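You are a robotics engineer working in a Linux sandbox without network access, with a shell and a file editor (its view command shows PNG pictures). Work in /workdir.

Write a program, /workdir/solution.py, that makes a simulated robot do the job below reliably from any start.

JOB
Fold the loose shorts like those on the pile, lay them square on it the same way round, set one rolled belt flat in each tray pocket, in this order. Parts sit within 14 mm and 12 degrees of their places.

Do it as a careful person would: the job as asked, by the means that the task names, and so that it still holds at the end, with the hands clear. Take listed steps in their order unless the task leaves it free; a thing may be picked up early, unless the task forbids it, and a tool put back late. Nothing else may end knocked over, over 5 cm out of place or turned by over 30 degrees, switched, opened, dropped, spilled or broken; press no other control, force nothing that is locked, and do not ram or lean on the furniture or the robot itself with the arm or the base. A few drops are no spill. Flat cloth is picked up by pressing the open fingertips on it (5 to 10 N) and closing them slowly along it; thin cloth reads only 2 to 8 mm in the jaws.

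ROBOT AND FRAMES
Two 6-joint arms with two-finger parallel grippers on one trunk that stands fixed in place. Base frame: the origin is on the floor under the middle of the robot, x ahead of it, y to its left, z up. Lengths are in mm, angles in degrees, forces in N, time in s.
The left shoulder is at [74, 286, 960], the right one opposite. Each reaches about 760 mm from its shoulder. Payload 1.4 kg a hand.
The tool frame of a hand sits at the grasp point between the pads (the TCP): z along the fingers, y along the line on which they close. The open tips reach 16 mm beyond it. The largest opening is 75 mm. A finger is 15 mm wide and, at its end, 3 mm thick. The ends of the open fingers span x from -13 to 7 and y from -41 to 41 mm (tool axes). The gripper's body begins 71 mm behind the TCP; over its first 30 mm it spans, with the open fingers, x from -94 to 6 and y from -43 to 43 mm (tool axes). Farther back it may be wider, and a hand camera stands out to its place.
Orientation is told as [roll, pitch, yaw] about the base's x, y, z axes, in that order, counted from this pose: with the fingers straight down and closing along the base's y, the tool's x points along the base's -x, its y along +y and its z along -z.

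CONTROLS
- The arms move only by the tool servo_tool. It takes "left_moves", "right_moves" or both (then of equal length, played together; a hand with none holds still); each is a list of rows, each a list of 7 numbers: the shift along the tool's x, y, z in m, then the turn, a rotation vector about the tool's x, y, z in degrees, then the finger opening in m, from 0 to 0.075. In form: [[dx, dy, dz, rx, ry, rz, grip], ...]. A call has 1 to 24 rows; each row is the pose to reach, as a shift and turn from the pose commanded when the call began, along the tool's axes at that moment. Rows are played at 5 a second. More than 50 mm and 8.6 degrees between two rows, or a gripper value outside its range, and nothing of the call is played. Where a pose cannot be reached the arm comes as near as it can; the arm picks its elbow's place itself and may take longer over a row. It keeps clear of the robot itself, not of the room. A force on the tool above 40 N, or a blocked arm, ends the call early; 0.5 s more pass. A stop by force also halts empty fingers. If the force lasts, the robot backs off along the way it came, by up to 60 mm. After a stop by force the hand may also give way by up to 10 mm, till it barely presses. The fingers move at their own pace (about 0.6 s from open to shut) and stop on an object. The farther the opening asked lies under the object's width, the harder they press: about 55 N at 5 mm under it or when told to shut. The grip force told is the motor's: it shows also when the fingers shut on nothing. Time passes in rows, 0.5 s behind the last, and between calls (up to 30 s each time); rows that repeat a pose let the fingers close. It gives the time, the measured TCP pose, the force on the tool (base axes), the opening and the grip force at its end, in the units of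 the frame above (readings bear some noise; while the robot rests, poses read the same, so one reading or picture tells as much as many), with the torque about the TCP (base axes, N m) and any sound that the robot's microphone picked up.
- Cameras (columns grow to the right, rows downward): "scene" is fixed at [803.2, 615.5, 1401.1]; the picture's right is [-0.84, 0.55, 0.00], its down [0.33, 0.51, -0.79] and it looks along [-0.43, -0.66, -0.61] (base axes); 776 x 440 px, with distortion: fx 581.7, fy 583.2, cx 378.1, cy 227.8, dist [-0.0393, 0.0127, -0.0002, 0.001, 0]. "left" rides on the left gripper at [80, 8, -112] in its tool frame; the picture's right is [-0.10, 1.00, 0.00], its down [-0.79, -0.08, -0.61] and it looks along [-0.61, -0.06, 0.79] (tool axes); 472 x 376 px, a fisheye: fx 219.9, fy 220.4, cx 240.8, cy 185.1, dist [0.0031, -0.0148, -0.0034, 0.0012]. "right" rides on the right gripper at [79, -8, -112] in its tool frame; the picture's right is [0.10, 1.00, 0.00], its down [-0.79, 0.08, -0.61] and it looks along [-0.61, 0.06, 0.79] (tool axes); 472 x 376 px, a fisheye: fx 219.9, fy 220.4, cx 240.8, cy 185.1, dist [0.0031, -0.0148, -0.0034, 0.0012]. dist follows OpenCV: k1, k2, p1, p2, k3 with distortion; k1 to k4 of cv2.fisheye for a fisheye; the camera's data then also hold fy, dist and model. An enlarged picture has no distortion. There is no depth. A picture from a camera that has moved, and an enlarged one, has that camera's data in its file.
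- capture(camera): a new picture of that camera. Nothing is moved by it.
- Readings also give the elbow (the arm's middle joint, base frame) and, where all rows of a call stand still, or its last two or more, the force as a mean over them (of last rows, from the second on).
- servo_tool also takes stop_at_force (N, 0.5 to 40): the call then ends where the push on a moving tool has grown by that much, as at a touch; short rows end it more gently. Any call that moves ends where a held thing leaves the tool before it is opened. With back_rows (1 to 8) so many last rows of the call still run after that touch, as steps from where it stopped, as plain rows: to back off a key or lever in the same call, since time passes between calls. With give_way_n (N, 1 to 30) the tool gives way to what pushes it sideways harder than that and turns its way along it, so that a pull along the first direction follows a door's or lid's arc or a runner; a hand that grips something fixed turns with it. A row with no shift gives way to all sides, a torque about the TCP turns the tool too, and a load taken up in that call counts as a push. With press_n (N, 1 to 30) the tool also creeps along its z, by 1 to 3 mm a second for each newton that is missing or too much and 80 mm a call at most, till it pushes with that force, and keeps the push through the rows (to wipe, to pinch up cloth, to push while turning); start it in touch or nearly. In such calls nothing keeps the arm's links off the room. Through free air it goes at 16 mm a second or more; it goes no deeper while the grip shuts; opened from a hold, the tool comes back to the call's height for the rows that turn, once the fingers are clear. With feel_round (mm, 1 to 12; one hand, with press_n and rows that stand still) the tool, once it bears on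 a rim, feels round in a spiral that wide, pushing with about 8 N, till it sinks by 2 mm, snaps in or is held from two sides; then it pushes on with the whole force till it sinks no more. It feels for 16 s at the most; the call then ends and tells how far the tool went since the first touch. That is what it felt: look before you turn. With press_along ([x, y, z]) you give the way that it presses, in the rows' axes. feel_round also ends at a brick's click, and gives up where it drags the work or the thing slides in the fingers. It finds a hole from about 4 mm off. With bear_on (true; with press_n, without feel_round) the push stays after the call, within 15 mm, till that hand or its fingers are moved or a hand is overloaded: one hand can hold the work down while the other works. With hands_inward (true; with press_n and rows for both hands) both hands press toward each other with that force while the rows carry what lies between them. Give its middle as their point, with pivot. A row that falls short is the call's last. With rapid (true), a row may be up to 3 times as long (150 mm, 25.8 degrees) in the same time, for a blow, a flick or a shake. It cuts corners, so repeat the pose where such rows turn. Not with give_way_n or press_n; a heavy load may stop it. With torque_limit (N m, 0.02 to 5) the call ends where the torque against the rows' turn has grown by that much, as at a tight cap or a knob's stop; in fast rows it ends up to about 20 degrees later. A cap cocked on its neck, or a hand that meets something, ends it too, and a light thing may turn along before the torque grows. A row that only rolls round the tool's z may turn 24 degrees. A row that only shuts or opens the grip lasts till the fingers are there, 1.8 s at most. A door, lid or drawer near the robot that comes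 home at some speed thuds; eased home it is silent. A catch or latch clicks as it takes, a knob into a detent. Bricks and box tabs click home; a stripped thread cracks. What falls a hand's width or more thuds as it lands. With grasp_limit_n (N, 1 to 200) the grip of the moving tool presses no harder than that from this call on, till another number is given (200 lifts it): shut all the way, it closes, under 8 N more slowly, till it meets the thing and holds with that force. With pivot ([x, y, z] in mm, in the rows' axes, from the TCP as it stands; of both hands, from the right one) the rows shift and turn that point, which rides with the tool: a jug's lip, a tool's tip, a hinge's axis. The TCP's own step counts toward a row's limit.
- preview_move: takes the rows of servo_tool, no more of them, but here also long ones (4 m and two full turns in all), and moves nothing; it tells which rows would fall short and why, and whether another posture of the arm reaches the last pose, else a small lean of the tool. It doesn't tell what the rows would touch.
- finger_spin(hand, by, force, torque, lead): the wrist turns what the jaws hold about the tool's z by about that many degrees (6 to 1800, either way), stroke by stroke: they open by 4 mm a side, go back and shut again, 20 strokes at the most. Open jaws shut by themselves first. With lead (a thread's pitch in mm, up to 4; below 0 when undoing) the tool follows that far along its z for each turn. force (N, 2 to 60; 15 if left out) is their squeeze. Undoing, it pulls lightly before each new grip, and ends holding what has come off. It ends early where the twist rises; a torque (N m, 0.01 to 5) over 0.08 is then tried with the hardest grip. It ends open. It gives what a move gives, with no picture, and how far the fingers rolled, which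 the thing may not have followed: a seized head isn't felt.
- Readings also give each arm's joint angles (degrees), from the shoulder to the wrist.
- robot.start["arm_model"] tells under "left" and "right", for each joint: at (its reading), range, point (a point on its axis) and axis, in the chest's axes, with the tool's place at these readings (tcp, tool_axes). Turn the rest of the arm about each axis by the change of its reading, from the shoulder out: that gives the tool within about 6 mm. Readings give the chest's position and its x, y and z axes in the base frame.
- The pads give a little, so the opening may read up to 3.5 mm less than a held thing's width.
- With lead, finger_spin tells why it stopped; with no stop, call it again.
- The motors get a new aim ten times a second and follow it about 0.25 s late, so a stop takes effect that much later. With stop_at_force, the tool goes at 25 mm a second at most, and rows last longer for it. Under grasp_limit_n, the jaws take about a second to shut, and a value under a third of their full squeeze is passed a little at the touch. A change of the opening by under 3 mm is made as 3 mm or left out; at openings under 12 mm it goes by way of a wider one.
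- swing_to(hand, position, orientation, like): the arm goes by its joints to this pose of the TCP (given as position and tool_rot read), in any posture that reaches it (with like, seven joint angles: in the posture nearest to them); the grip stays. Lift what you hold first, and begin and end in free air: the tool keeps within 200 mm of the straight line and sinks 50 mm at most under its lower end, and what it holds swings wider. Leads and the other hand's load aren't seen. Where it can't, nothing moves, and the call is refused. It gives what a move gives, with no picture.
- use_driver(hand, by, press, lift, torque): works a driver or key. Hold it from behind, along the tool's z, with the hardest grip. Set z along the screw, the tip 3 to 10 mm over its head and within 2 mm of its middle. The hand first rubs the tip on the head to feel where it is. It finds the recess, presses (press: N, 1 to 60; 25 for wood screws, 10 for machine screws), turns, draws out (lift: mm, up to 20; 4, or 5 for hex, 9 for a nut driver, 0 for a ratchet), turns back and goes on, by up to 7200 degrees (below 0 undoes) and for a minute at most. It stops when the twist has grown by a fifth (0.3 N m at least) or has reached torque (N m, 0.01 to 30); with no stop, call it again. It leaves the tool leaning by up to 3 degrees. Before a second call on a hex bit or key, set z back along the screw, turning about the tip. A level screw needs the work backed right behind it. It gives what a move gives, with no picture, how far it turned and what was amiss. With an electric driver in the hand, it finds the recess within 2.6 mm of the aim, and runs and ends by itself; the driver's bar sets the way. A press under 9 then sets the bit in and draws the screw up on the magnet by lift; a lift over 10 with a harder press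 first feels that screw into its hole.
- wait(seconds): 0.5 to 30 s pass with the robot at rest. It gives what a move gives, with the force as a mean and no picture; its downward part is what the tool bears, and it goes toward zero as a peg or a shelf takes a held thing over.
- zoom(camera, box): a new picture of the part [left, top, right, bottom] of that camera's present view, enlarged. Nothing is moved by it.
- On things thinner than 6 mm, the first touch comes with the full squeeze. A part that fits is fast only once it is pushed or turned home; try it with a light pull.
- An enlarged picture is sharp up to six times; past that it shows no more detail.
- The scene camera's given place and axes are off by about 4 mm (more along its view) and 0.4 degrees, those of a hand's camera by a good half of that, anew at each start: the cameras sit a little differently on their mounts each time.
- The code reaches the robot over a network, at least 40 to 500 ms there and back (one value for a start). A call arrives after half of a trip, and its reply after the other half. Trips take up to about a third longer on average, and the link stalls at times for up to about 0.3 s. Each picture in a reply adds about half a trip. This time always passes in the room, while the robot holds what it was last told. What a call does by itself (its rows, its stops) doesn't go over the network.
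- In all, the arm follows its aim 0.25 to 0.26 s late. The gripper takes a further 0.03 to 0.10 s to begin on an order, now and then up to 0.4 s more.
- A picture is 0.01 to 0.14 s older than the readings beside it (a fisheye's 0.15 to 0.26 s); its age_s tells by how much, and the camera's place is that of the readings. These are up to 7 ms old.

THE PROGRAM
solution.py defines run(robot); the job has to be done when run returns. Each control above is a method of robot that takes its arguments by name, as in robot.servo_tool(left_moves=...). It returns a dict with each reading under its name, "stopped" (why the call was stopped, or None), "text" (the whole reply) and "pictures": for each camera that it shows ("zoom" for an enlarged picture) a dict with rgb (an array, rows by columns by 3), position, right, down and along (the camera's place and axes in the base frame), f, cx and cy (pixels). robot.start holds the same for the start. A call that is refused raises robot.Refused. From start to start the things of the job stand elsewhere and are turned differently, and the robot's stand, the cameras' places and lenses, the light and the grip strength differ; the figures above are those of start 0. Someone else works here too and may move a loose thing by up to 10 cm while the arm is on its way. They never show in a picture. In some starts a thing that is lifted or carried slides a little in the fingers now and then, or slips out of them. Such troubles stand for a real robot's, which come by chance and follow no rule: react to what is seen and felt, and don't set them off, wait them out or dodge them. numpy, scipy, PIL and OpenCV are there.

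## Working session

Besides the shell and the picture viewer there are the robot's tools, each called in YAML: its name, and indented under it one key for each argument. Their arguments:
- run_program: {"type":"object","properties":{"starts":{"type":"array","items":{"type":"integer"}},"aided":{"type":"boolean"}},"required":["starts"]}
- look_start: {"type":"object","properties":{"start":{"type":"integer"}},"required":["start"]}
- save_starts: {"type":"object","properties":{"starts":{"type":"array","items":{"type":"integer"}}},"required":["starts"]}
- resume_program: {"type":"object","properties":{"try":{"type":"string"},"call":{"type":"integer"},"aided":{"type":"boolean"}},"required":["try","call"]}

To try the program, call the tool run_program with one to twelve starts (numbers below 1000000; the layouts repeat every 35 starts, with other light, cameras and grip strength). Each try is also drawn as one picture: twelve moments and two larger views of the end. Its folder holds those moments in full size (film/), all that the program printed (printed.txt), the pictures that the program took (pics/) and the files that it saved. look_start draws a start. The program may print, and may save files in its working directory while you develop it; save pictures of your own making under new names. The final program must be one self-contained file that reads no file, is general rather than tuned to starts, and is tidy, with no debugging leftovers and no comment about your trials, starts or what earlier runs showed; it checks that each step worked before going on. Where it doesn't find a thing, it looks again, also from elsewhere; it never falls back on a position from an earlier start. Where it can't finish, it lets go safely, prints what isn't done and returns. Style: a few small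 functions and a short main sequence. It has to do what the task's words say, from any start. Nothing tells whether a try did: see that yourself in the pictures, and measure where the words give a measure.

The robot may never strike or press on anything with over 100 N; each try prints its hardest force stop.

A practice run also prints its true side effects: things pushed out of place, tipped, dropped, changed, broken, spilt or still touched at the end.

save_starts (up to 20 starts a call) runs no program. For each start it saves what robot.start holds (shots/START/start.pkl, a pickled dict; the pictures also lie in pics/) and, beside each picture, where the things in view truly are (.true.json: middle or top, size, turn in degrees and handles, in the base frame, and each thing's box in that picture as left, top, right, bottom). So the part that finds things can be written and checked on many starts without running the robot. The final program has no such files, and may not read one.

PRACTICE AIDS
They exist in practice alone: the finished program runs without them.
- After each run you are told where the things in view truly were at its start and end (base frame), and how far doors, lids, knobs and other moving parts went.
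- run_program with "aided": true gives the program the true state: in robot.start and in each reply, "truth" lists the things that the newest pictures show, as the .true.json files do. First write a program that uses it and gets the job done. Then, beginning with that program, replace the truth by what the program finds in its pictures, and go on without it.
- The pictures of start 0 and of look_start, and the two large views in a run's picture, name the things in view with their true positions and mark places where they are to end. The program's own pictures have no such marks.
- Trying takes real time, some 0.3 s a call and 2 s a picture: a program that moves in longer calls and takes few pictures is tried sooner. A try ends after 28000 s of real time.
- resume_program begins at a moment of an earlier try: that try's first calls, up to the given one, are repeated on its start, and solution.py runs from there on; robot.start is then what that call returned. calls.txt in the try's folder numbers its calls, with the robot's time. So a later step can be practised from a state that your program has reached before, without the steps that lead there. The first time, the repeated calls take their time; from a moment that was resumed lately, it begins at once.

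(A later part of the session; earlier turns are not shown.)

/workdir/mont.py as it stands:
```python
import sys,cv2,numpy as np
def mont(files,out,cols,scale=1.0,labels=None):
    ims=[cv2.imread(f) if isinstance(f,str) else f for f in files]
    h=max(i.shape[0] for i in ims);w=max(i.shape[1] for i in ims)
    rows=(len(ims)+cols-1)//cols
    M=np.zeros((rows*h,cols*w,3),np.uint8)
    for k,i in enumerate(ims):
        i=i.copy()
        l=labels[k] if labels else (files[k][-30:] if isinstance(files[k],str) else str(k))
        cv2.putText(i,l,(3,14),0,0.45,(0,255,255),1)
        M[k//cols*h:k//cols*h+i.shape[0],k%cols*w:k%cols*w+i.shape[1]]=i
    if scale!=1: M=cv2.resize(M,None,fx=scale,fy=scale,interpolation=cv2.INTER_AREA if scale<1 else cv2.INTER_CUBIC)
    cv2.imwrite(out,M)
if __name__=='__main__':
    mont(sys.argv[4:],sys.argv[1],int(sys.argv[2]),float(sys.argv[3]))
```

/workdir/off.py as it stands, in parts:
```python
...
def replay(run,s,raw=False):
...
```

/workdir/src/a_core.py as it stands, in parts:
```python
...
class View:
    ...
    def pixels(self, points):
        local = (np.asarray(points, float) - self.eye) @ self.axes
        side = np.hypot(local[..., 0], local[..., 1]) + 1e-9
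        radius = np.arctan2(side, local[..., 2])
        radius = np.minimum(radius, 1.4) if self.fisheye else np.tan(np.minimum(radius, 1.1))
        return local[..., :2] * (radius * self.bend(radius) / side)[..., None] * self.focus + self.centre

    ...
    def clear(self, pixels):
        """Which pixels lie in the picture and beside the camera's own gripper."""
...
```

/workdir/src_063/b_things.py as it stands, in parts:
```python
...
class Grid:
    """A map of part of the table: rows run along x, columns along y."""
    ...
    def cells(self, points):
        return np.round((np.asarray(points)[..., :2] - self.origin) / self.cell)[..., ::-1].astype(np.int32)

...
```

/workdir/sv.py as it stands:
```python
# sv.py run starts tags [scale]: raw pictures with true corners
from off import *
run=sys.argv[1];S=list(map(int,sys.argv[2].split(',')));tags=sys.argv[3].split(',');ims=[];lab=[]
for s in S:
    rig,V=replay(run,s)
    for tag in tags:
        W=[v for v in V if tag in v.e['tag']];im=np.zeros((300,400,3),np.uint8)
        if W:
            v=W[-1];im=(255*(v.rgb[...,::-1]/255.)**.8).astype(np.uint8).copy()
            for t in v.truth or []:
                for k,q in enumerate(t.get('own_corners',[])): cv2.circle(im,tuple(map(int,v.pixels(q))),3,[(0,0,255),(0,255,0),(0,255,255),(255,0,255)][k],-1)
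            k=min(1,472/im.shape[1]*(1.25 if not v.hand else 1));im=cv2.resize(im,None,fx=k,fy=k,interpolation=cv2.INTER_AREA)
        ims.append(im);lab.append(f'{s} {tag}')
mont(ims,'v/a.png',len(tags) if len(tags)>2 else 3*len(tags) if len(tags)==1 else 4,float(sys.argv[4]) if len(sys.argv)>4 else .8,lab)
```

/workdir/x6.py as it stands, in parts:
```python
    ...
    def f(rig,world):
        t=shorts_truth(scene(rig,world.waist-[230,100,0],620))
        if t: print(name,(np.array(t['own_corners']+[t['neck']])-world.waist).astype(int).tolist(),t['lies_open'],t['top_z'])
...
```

```bash
cd /workdir; for s in 5 9 14 30 2 18; do echo "=== $s"; sed -n '/== hang_up/,$p' runs/064_start$s/out.txt | grep -v "^  File\|^    [a-z~^]\|Traceback\|^$\|\^\^" | cut -c1-260; done
```

```text
=== 5
== hang_up t 297.0 real 285
336 pinch ( left [583.4  55.1 740. ] R 36) -> True
      w 2.3 30.2
== draw_out t 342.3 real 468
== catch_corner t 350.1 real 520
376 pinch ( right [377.6 -39.6 740. ] R 36) -> True
      w 2.3 2.6
== lay_out t 376.1 real 727
== carry_hem t 393.3 real 822
424 pinch ( left [300. 168. 740.] R 36) -> True
      w 2.3 0.0
440 flip ( left [ 300.  -338.5  740. ] R 170) -> True
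      w 25.2 0.0
== hem t 439.9 real 966
hem [[-373, -264, 13], [-434, -300, 15], [17, -184, 10], [-157, 62, 9], [11, -14, 5]] 0.49 787.0
== carry_waist t 441.3 real 968
477 pinch ( right [536.6 -23.5 740. ] R 40) -> True
      w 0.0 3.9
487 flip ( right [ 682. -240.  740.] R 110) -> True
      w 0.0 25.0
== waist t 486.6 real 1099
waist [[-375, -259, 11], [-435, -299, 15], [19, -186, 9], [1, -164, 40], [15, -21, 11]] 0.43 790.0
== smooth t 488.0 real 1104
== smoothed t 522.9 real 1192
smoothed [[-382, -324, 29], [-434, -300, 15], [19, -186, 9], [-4, -181, 42], [16, -23, 12]] 0.45 788.0
== fold_across t 524.3 real 1198
546 scoop ( {left:([ 449.1 -111.6  740. ] R) right:([ 464.9 -337.8  740. ] R)} 52 13) -> False
      w 3.9 1.8
<run_path>.Trouble: the folded length could not be taken up
=== 9
== hang_up t 218.8 real 219
246 pinch ( left [479.  370.2 740. ] R 36) -> True
      w 2.5 30.0
== draw_out t 251.8 real 296
== catch_corner t 259.0 real 333
275 pinch ( right [379.5  78.4 740. ] R 36) -> True
      w 2.5 3.5
== lay_out t 274.9 real 446
== carry_hem t 290.7 real 563
314 pinch ( left [296. 346. 740.] R 36) -> True
      w 3.0 0.0
324 flip ( left [ 296.  -147.5  740. ] R 170) -> True
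      w 25.0 0.0
== hem t 324.4 real 697
hem [[-382, -259, 18], [-440, -270, 12], [18, -180, 9], [-43, -7, 27], [20, -11, 2]] 0.49 786.0
== carry_waist t 325.4 real 698
358 pinch ( left [702.6 116.5 740. ] R 40) -> False
      w 0.0 0.0
<run_path>.Trouble: the waist could not be laid over
=== 14
== hang_up t 278.0 real 305
308 pinch ( left [571.8 539.9 740. ] R 36) -> True
      w 2.3 30.0
== draw_out t 314.1 real 439
== catch_corner t 321.5 real 501
   !! 329.0 servo_tool None ['right hand out of reach, approached as far as the arm can: row 1 (row 1: the arm would meet the other arm; short by 16.0 mm and 0.0 degrees)']
   !! 329.9 servo_tool None ['right hand out of reach, approached as far as the arm can: row 1 (row 1: the arm would meet the other arm; short by 27.0 mm and 0.0 degrees)']
330 pinch ( right [378.4 116.1 740. ] R 36) -> False
      w 2.2 35.5
<run_path>.Trouble: no corner
=== 30
== hang_up t 281.4 real 302
314 pinch ( left [569.7 549.7 740. ] R 36) -> True
      w 3.8 30.4
== draw_out t 320.2 real 460
== catch_corner t 327.8 real 513
   !! 343.0 servo_tool stopped in row 5 (right hand): the held thing left the tool; the commanded pose is now the measured one []
347 pinch ( right [461.1  46.8 740. ] R 36) -> True
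      w 2.3 2.9
== lay_out t 346.9 real 667
== carry_hem t 363.4 real 764
388 pinch ( left [320. 488. 740.] R 36) -> False
      w 0.0 0.0
<run_path>.Trouble: the left leg could not be laid over
=== 2
== hang_up t 316.4 real 358
351 pinch ( left [423.3 285.9 740. ] R 36) -> True
      w 3.4 29.6
== draw_out t 357.2 real 558
== catch_corner t 364.9 real 618
383 pinch ( right [391.3  28.4 740. ] R 36) -> True
      w 3.4 4.8
== lay_out t 382.7 real 732
== carry_hem t 400.0 real 847
   !! 422.0 servo_tool stopped in row 4 (left hand): the held thing left the tool; the commanded pose is now the measured one []
426 pinch ( left [285. 300. 740.] R 36) -> True
      w 1.9 0.0
438 flip ( left [ 285.  -208.5  740. ] R 170) -> True
      w 24.9 0.0
== hem t 438.3 real 964
hem [[-425, -254, 9], [-424, -301, 15], [28, -179, 11], [-155, 83, 13], [1, 6, 3]] 0.55 776.0
== carry_waist t 439.6 real 966
478 pinch ( right [532.6 116.5 740. ] R 40) -> True
      w 0.0 5.5
488 flip ( right [ 682. -120.  740.] R 110) -> True
      w 0.0 24.7
== waist t 487.8 real 1116
waist [[-423, -246, 10], [-425, -301, 15], [36, -180, 5], [9, -166, 38], [6, -12, 21]] 0.43 791.0
== smooth t 489.1 real 1118
== smoothed t 522.0 real 1180
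smoothed [[-415, -288, 16], [-425, -312, 12], [35, -180, 5], [10, -182, 39], [6, -11, 20]] 0.45 788.0
== fold_across t 523.4 real 1182
   !! 541.1 servo_tool stopped in row 2 (left hand): the force on the tool passed its limit at 40 N (the readings are from after the stop); the commanded pose is now the measured one []
544 scoop ( {left:([448.1  22.1 740. ] R) right:([ 464.9 -218.1  740. ] R)} 52 13) -> False
      w 3.8 2.1
<run_path>.Trouble: the folded length could not be taken up
=== 18
== hang_up t 249.3 real 254
281 pinch ( left [454.6 454.4 740. ] R 36) -> True
      w 2.4 30.2
== draw_out t 286.3 real 392
== catch_corner t 293.6 real 439
316 pinch ( right [391.2  86.5 740. ] R 36) -> True
      w 2.4 2.4
== lay_out t 316.4 real 619
== carry_hem t 333.6 real 725
360 pinch ( left [285. 396. 740.] R 36) -> True
      w 4.8 0.0
371 flip ( left [285.  -97.5 740. ] R 170) -> True
      w 24.7 0.0
== hem t 371.4 real 867
hem [[-392, -258, 26], [-435, -232, 8], [13, -178, 7], [-152, 89, 8], [8, -3, 2]] 0.49 783.0
== carry_waist t 372.5 real 869
405 pinch ( left [542.6 222.5 740. ] R 40) -> True
      w 3.6 0.0
414 flip ( left [682. -20. 740.] R 110) -> True
      w 24.5 0.0
== waist t 414.2 real 1000
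waist [[-388, -240, 29], [-434, -227, 10], [19, -203, 5], [9, -142, 25], [34, -42, 17]] 0.4 788.0
== smooth t 415.4 real 1005
== smoothed t 445.6 real 1079
smoothed [[-405, -273, 20], [-433, -229, 9], [19, -204, 5], [4, -141, 23], [33, -42, 17]] 0.41 783.0
== fold_across t 446.9 real 1081
   !! 461.6 servo_tool stopped in row 9 (left hand): the force on the tool passed its limit at 40 N (the readings are from after the stop); the commanded pose is now the measured one []
463 scoop ( {left:([453. 116. 740.] R) right:([ 453. -110.  740.] R)} 52 13) -> False
      w 3.1 1.9
<run_path>.Trouble: the folded length could not be taken up
```

```bash
cd /workdir; python3 sv.py 064 5,9,2,18 "<hem,<waist,<smoothed,steps" 0.8
```

```text
(no output)
```

View /workdir/v/a.png

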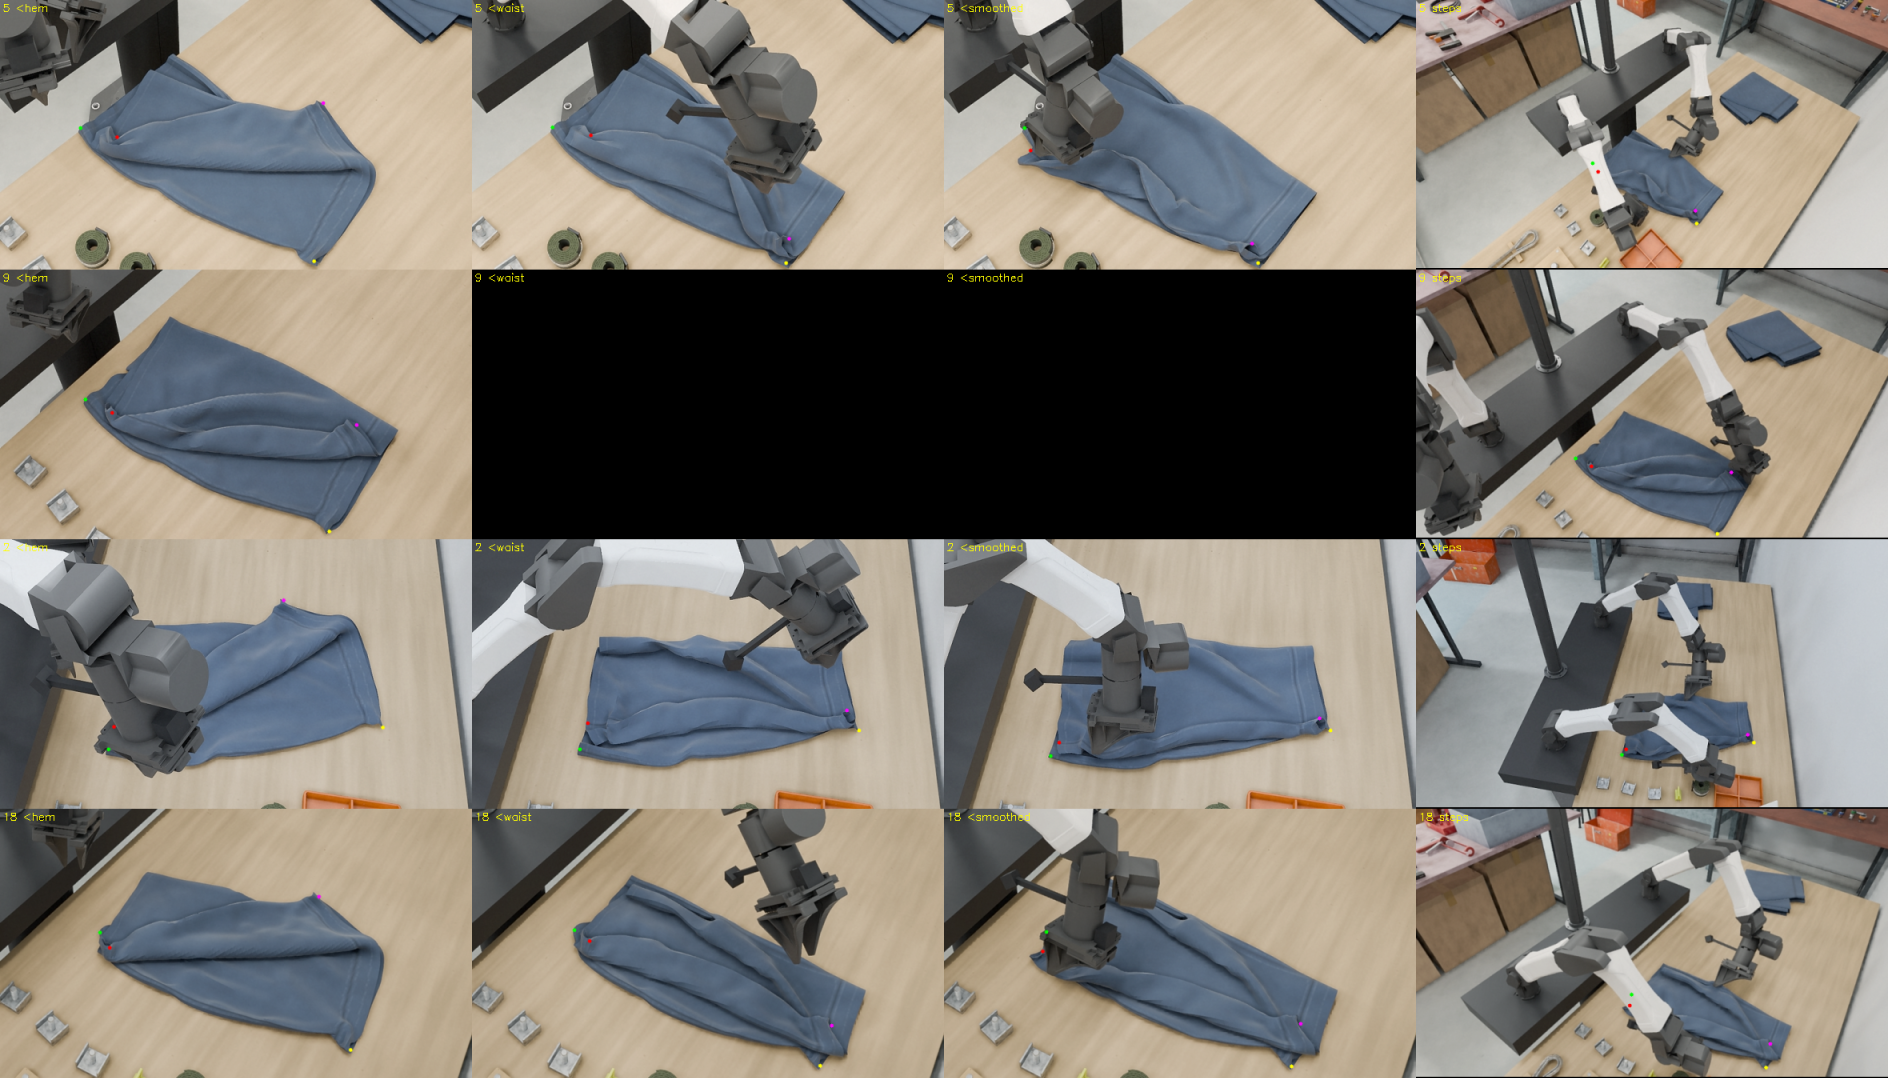

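```bash
cd /workdir; cat > ov.py <<'E'
from off import *
def ortho(vs,box,cell,z=745,grid=50,org=(0,0),pts=True):
    G=Grid(box[:2],box[2:],cell);acc=np.zeros((*G.x.shape,3));W=np.full(G.x.shape,1e-30)
    for v in vs:
        px=v.pixels(np.dstack([G.x,G.y,0*G.x+z])).astype(np.float32)
        im=cv2.remap(v.rgb[...,::-1].copy(),px,None,cv2.INTER_CUBIC)/np.exp(v.rig.wood[v.name][::-1])*[150,180,205]
        w=v.clear(px)*(500/np.hypot(np.hypot(G.x-v.eye[0],G.y-v.eye[1]),v.eye[2]-z))**16;acc+=im*w[...,None];W+=w
    im=np.clip(255*(np.maximum(acc/W[...,None],0)/255)**.7,0,255).astype(np.uint8)
    if grid:
        for x in np.arange(-1500,1500,grid):
            for y in np.arange(-1500,1500,grid): cv2.circle(im,tuple(map(int,G.cells(np.array([x+org[0],y+org[1]])))),2 if x==y==0 else 1,(255,255,255) if x%100==0==y%100 else (0,0,0),-1)
    for v in vs[-1:] if pts else []:
        for t in v.truth or []:
            for k,q in enumerate(t.get('own_corners',[])): cv2.circle(im,tuple(map(int,G.cells(np.array(q)))),2,[(0,0,255),(0,255,0),(0,255,255),(255,0,255)][k],-1)
    return im[::-1,::-1].copy()
E
python3 - <<'E'
from ov import *
rig,V=replay('061',0);W=[v for v in V if 'finish' in v.e['tag']]
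a=ortho([W[3],W[4]],(250,800,330,830),1,764,org=(502,572))
rig,V=replay('064',30);W=[v for v in V if 'carry_hem' in v.e['tag']]
b=ortho(W,(230,780,-150,550),1,744,org=(737,200))
rig,V=replay('064',5);W=[v for v in V if 'carry_hem' in v.e['tag']]
c=ortho(W,(190,740,-410,290),1,744,org=(695,-60))
cv2.imwrite('v/a.png',np.hstack([a,b,c]))
E
```

```text
(no output)
```

View /workdir/v/a.png

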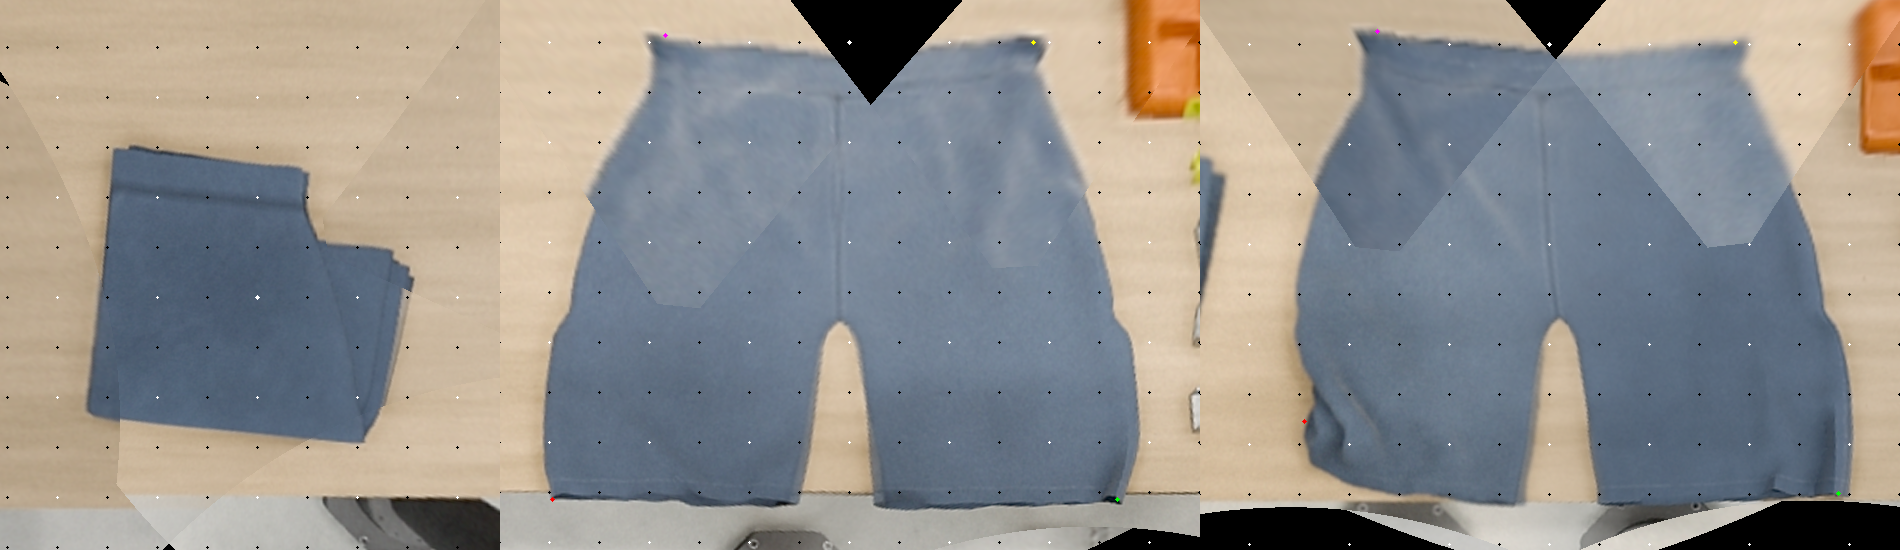

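```bash
cd /workdir; for r in $(ls runs | grep -E "^0(3[0-9]|4[0-9]|5[0-7])_"); do f=$(for e in e*.py; do if tail -c $(stat -c %s $e) runs/$r/solution.py 2>/dev/null | cmp -s - $e; then echo $e; fi; done); echo $r $f $(ls runs/$r/pics 2>/dev/null| grep -c zoom.png); done; for e in 26 27 28 29 30 31 32 33 34; do echo "--- e$e"; head -c 1100 e$e.py; done
```

```text
030_start5 e16.py 4
031_start5 e17.py 2
032_start5 e18.py 1
033_start5 e19.py 4
034_start5 e20.py 5
035_start5 e21.py 1
036_start5 e22.py 5
037_start5 e23.py 3
038_start5 1
039_start5 e24.py 3
040_start5 e25.py 3
041_start5 e26.py 5
042_start5 e27.py 4
043_start5 e28.py 4
044_start5 e29.py 1
045_start5 1
046_start5 e30.py 5
047_start5 e31.py 5
048_start5 e32.py 5
049_start5 e33.py 5
050_start5 e34.py 5
051_start5 e35.py 10
052_start5 e36.py 10
053_start5 e37.py 4
054_start5 e38.py 4
055_start5 3
056_start5 e39.py 2
057_start5 e40.py 7
--- e26
def run(robot):
    b=Bot(robot)
    M=[660,-2,741];A=[652,-155,741]
    RM=ori(-18,44);RA=ori(8,32)
    edge2(b,dict(left=(M,RM,56,[0,1,0],12),right=(A,RA,64,[0,-1,0],16)),watch=None)
    yc=-20
    def both(x,z,t,w=78): return ([x,yc+w,z],ori(-30,t)),([x,yc-w,z],ori(30,t))
    P=[both(610,870,45),both(440,1100,55),both(300,1250,70),both(215,1240,70)]
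    b.go(left=[p[0] for p in P[:1]],right=[p[1] for p in P[:1]],step=30,load=1,tag='up')
    b.go(left=[p[0] for p in P[1:3]],right=[p[1] for p in P[1:3]],step=35,load=1.8,hold=2,tag='hang');b.look([300,yc,1000],500)
    P=[both(215,1240,70),both(430,990,40),both(650,790,40),both(680,765,42)]
    b.go(left=[p[0] for p in P[:1]],right=[p[1] for p in P[:1]],step=25,hold=3);b.look([230,yc,1000],500)
    b.go(left=[p[0] for p in P[1:]],right=[p[1] for p in P[1:]],step=35,load=0,hold=1,tag='laid');b.look([450,yc,740],450)
    b.go(left=(None,None,25),right=(None,None,25),n=1,hold=1)
    b.go(left=[([675,yc+85,850],None),([450,330,1000],ori(-20,25))],right=[([675,yc-85,850],None),([300,-450,1000],ori(0,15))])
    b.look([450,yc,740],450)
--- e27
def run(robot):
    b=Bot(robot)
    C=[442,74,741];S=[440,-142,741]
    edge2(b,dict(left=(C,ori(-10,12),50,[0,1,0],10),right=(S,ori(8,12),75,[0,-1,0],17)),watch=None)
    yc=-30
    def both(x,z,t,w=108): return ([x,yc+w,z],ori(-20,t)),([x,yc-w,z],ori(20,t))
    P=[both(470,900,25),both(560,1030,42),both(650,1050,50)]
    b.go(left=[p[0] for p in P],right=[p[1] for p in P],step=30,load=1.8,hold=4,tag='hang');b.look([640,yc,900],400);b.snap('left')
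    P=[both(640,1015,48),both(570,975,42),both(380,790,18),both(340,772,15)]
    b.go(left=[p[0] for p in P],right=[p[1] for p in P],step=25,load=0,hold=1,tag='laid');b.look([450,yc,740],400)
    b.go(right=(None,None,25),n=1,hold=1)
    b.go(right=[([335,yc-115,850],None),([300,-450,1000],ori(0,15))])
    b.look([450,yc,740],400)
--- e28
def run(robot):
    b=Bot(robot)
    b.go(left=[([340,130,785],ori(-20,15)),([370,230,815],ori(-20,15)),([440,330,820],ori(-25,18))],step=22,load=0.5,hold=1,tag='a');b.look([480,250,760],450)
    b.go(left=[([490,420,815],ori(-20,18)),([490,500,810],ori(-10,20))],step=22,hold=1,tag='b');b.look([500,380,760],450)
    b.go(left=[([460,560,800],ori(0,18)),([405,585,795],ori(10,15))],step=22,hold=1,tag='c',load=0)
    b.go(left=(None,None,25),n=1,hold=1)
    b.go(left=[([395,590,880],None),([300,650,1000],ori(30,15))])
    b.look([520,420,760],400)
    for t in b.log[-1]['truth']:
        if 'folded' in t['name'] or 'own_corners' in t: print(t)
--- e29
def run(robot):
    b=Bot(robot)
    yc=-15;X=680
    b.load['left']=1.8;b.load['right']=1.8
    def both(x,z,t): return ([x,yc+182,z],ori(-15,t)),([x,yc-182,z],ori(15,t,-75))
    P=[both(300,1260,75),both(200,1235,70),both(420,990,35),both(X-30,790,35),both(X,762,35)]
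    b.go(left=[([420,130,1380],ori(-35,95)),P[0][0],P[1][0]],right=[([380,-90,1200],ori(30,70,-45)),P[0][1],P[1][1]],step=30)
    b.go(left=[p[0] for p in P[2:]],right=[p[1] for p in P[2:]],step=35,load=0,hold=1,tag='laid')
    b.go(left=(None,None,25),right=(None,None,25),n=1,hold=1)
    b.go(left=[([X+5,yc+178,850],None),([400,330,1000],ori(0,15))],right=[([X+15,yc-178,850],None),([300,-450,1000],ori(0,15,0))])
    b.look([450,yc,740],600)
--- e30
def run(robot):
    b=Bot(robot)
    S=np.array([408,229,741.]);Q=np.array([408,-275,748.])
    R=ori(-12,14)
    edge2(b,dict(left=(S,R,50,[0,1,0],5)),watch=None)
    b.look(S,200)
    path=arc(S+UP*15,Q,190,R,ori(-50,52),8)
    b.go(left=path[:4],step=30,load=1,tag='half');b.look([450,0,740],600)
    b.go(left=path[4:],step=30,load=0,hold=1,tag='over');b.look([450,0,740],600)
    b.go(left=(None,None,25),n=1,hold=1)
    b.go(left=[(path[-1][0]+[-10,10,80],None),([400,330,1000],ori(0,15))])
    b.look([450,-20,740],600)
--- e31
def run(robot):
    b=Bot(robot)
    G=np.array([278,258,741.]);Q=np.array([278,-300,752.])
    b.go(left=([300,560,1050],ori(40,15)),right=([330,-100,950],ori(40,20),40))
    R=ori(72,33)
    pinch2(b,dict(right=(G,R,36)))
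    b.look(G,200)
    path=arc(G+UP*15,Q,170,R,ori(72,25),8)
    b.go(right=path[:4],step=30,load=1,tag='half');b.look([450,0,740],600)
    b.go(right=path[4:],step=30,load=0,hold=1,tag='over');b.look([450,0,740],600)
    b.go(right=(None,None,25),n=1,hold=1)
    b.go(right=[(path[-1][0]+[0,-25,80],None),([300,-450,1000],ori(0,15))])
    b.look([450,-20,740],600)
--- e32
def run(robot):
    b=Bot(robot)
    G=np.array([516,30,741.]);Q=np.array([680,-190,756.])
    R=ori(37,25)
    pinch2(b,dict(right=(G,R,40)))
    b.look(G,200)
    path=arc(G+UP*15,Q,110,R,ori(20,40),6)
    b.go(right=path[:3],step=25,load=1,tag='half');b.look([450,-100,740],450)
    b.go(right=path[3:],step=25,load=0,hold=1,tag='over');b.look([450,-100,740],450)
    b.go(right=(None,None,25),n=1,hold=1)
    b.go(right=[(path[-1][0]+[0,-15,80],None),([300,-450,1000],ori(0,15))])
    b.look([450,-100,740],500)
--- e33
def run(robot):
    b=Bot(robot)
    C=[412,-27,741];S=[412,-280,741]
    edge2(b,dict(left=(C,ori(-10,22),46,[0,1,0],10),right=(S,ori(5,12),54,[0,-1,0],14)),watch=None)
    b.look(S,250)
    yc=-60
    def both(x,z,t,w=131): return ([x,yc+w,z],ori(-15,t)),([x,yc-w,z],ori(15,t))
    P=[both(470,900,25),both(560,1030,42),both(650,1050,50)]
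    b.go(left=[p[0] for p in P],right=[p[1] for p in P],step=30,load=1.8,hold=4,tag='hang');b.look([640,yc,900],400)
    P=[both(640,1015,48),both(570,975,42),both(380,790,18),both(340,772,15)]
    b.go(left=[p[0] for p in P],right=[p[1] for p in P],step=25,load=0,hold=1,tag='laid');b.look([450,yc,740],400)
    b.go(right=(None,None,25),n=1,hold=1)
    b.go(right=[([335,yc-140,850],None),([300,-450,1000],ori(0,15))])
    b.look([450,yc,740],400)
--- e34
def run(robot):
    b=Bot(robot)
    C=[412,-30,748];S=[412,-282,741]
    RC=ori(-80,5)
    edge2(b,dict(left=(C,RC,36,[1,0,0],0),right=(S,ori(5,12),52,[0,-1,0],11)),watch=None,rows=6)
    b.look([410,-100,740],300)
    if min(b.last['left_gripper_width'],b.last['right_gripper_width'])<1: return
    yc=-60
    def both(x,z,t,w=131): return ([x,yc+w,z],ori(-15,t)@Rz(65)),([x,yc-w,z],ori(15,t))
    P=[both(470,900,25),both(560,1030,42),both(630,1050,50)]
    b.go(left=[p[0] for p in P],right=[p[1] for p in P],step=30,load=1.8,hold=4,tag='hang');b.look([640,yc,900],400)
    P=[both(620,1015,48),both(570,975,42),both(380,790,25),both(340,772,25)]
    b.go(left=[p[0] for p in P],right=[p[1] for p in P],step=25,load=0,hold=1,tag='laid');b.look([450,yc,740],400)
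    b.go(right=(None,None,25),n=1,hold=1)
    b.go(right=[([325,yc-140,850],None),([300,-450,1000],ori(0,15))])
    b.look([450,yc,740],400)
```

```bash
cd /workdir; cat e24.py e25.py | cut -c1-230; python3 - <<'E'
import glob,cv2
from mont import mont
F=sum([sorted(glob.glob(f'runs/{r}_start5/pics/*zoom.png')) for r in ('039','040','041','042','043')],[])
F=[f for f in F if int(f.split('/')[-1][:3])>20]
mont([cv2.resize(cv2.imread(f),(380,217)) for f in F],'v/a.png',5,1,[f[5:8]+f[-13:-9] for f in F])
E
```

```text
def run(robot):
    b=Bot(robot)
    M=[580,36,741];A=[588,-114,741]
    RM=ori(-15,30);RA=ori(10,30)
    edge2(b,dict(left=(M,RM,64,[0,1,0],15),right=(A,RA,68,[0,-1,0],17)),watch=lambda:(b.snap('left'),b.snap('right')))
    yc=-20
    def both(x,z,t,w=80): return ([x,yc+w,z],ori(-30,t)),([x,yc-w,z],ori(30,t))
    P=[both(560,860,40),both(420,1100,55),both(330,1240,70)]
    b.go(left=[p[0] for p in P[:1]],right=[p[1] for p in P[:1]],step=30,load=1,tag='up');b.look([450,yc,800],500)
    b.go(left=[p[0] for p in P[1:]],right=[p[1] for p in P[1:]],step=35,load=1.8,hold=4,tag='hang');b.look([330,yc,1000],500)
def run(robot):
    b=Bot(robot);b.look([450,30,740],600)
    B=b.T[2].copy();A=b.T[3].copy();M=(A+B)/2
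    path=[]
    for a in np.radians([20,45,70,90,110,135,160,180]):
        p=M+(A-M)*np.cos(a)+np.array([-125,0,75])*abs(np.sin(a))**.8+UP*12;k=a/np.pi
        p[0]-=10*k;R=ori(-15-22*k,30+0*k if k<.6 else 30+(k-.6)/.4*36);path.append((tcp_for(p,R),R))
    b.go(left=path[:4],step=30,tag='half');b.look([450,30,740],600)
    b.go(left=path[4:],step=30,hold=1,tag='over')
    b.go(left=(None,None,25),n=1,hold=1)
    b.go(left=[(path[-1][0]+[-20,15,80],None),([450,330,1000],ori(0,25))])
    b.look([450,30,740],600)
```

View /workdir/v/a.png

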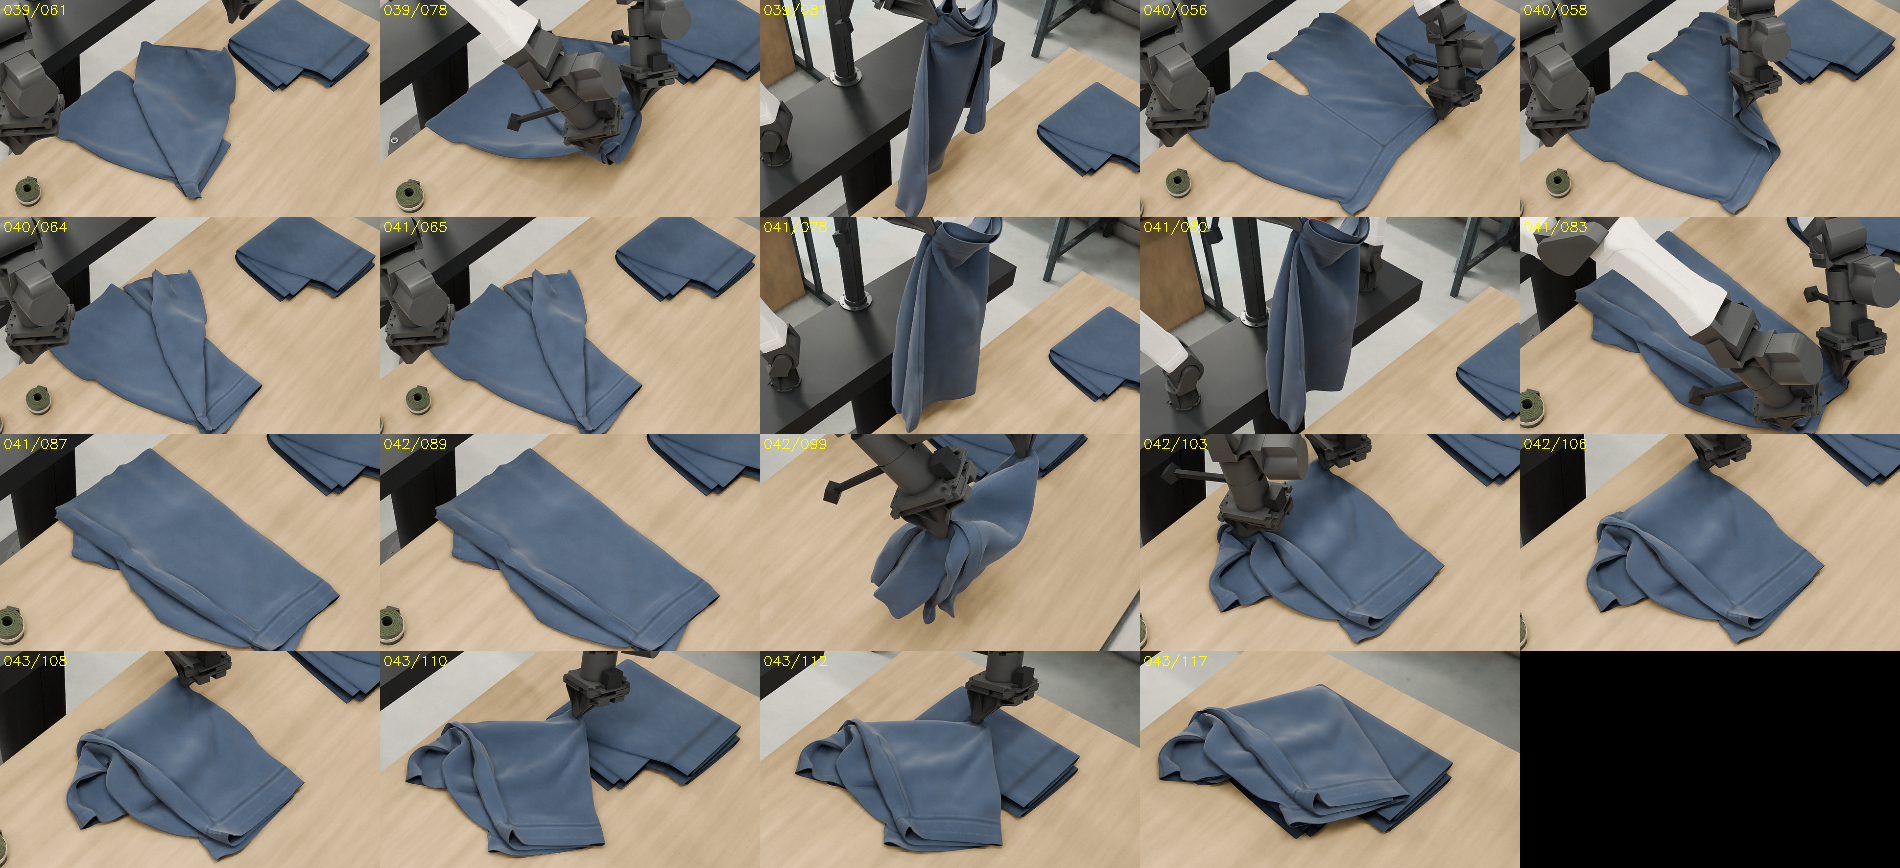

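```bash
cd /workdir; cat e35.py e36.py | cut -c1-200 | head -40; python3 - <<'E'
import glob,cv2
from mont import mont
F=sum([sorted(glob.glob(f'runs/{r}_start5/pics/*zoom.png')) for r in ('046','051','052')],[])
F=[f for f in F if int(f.split('/')[-1][:3])>20]
mont([cv2.resize(cv2.imread(f),(380,217)) for f in F],'v/a.png',5,1,[f[5:8]+f[-13:-9] for f in F])
E
```

```text
def run(robot):
    b=Bot(robot)
    C=[422,-18,740];S=[428,-288,740]
    def watch(): b.look(C,90);b.snap('left',[170,100,310,210]);b.snap('right',[170,100,310,210])
    R=scoop(b,dict(left=(C,-90,50,0),right=(S,90,50,0)),watch=watch)
def run(robot):
    b=Bot(robot)
    C=[422,-18,739];S=[428,-288,743]
    def watch(): b.snap('left',[150,80,330,220]);b.snap('right',[150,80,330,220])
    R=scoop(b,dict(left=(C,-90,45,0),right=(S,90,45,0)),w=52,depth=22,force=2,watch=watch)
    if min(b.last['left_gripper_width'],b.last['right_gripper_width'])<1: return
    yc=-60
    def both(x,z,t,w=132): return ([x,yc+w,z],scoop_ori(-90,40,t,0)),([x,yc-w,z],scoop_ori(90,40,t,0))
    P=[both(470,900,20),both(560,1030,45),both(610,1050,55)]
    b.go(left=[p[0] for p in P],right=[p[1] for p in P],step=30,load=1.8,hold=4,tag='hang');b.look([620,yc,900],400)
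    P=[both(600,1015,50),both(550,975,42),both(360,790,5),both(325,772,0)]
    b.go(left=[p[0] for p in P],right=[p[1] for p in P],step=25,load=0,hold=1,tag='laid');b.look([450,yc,740],400)
    b.go(right=(None,None,20),n=1,hold=1)
    b.go(right=[([320,yc-175,800],None),([320,yc-195,850],None),([300,-450,1000],ori(0,15))])
    b.look([450,yc,740],400)
```

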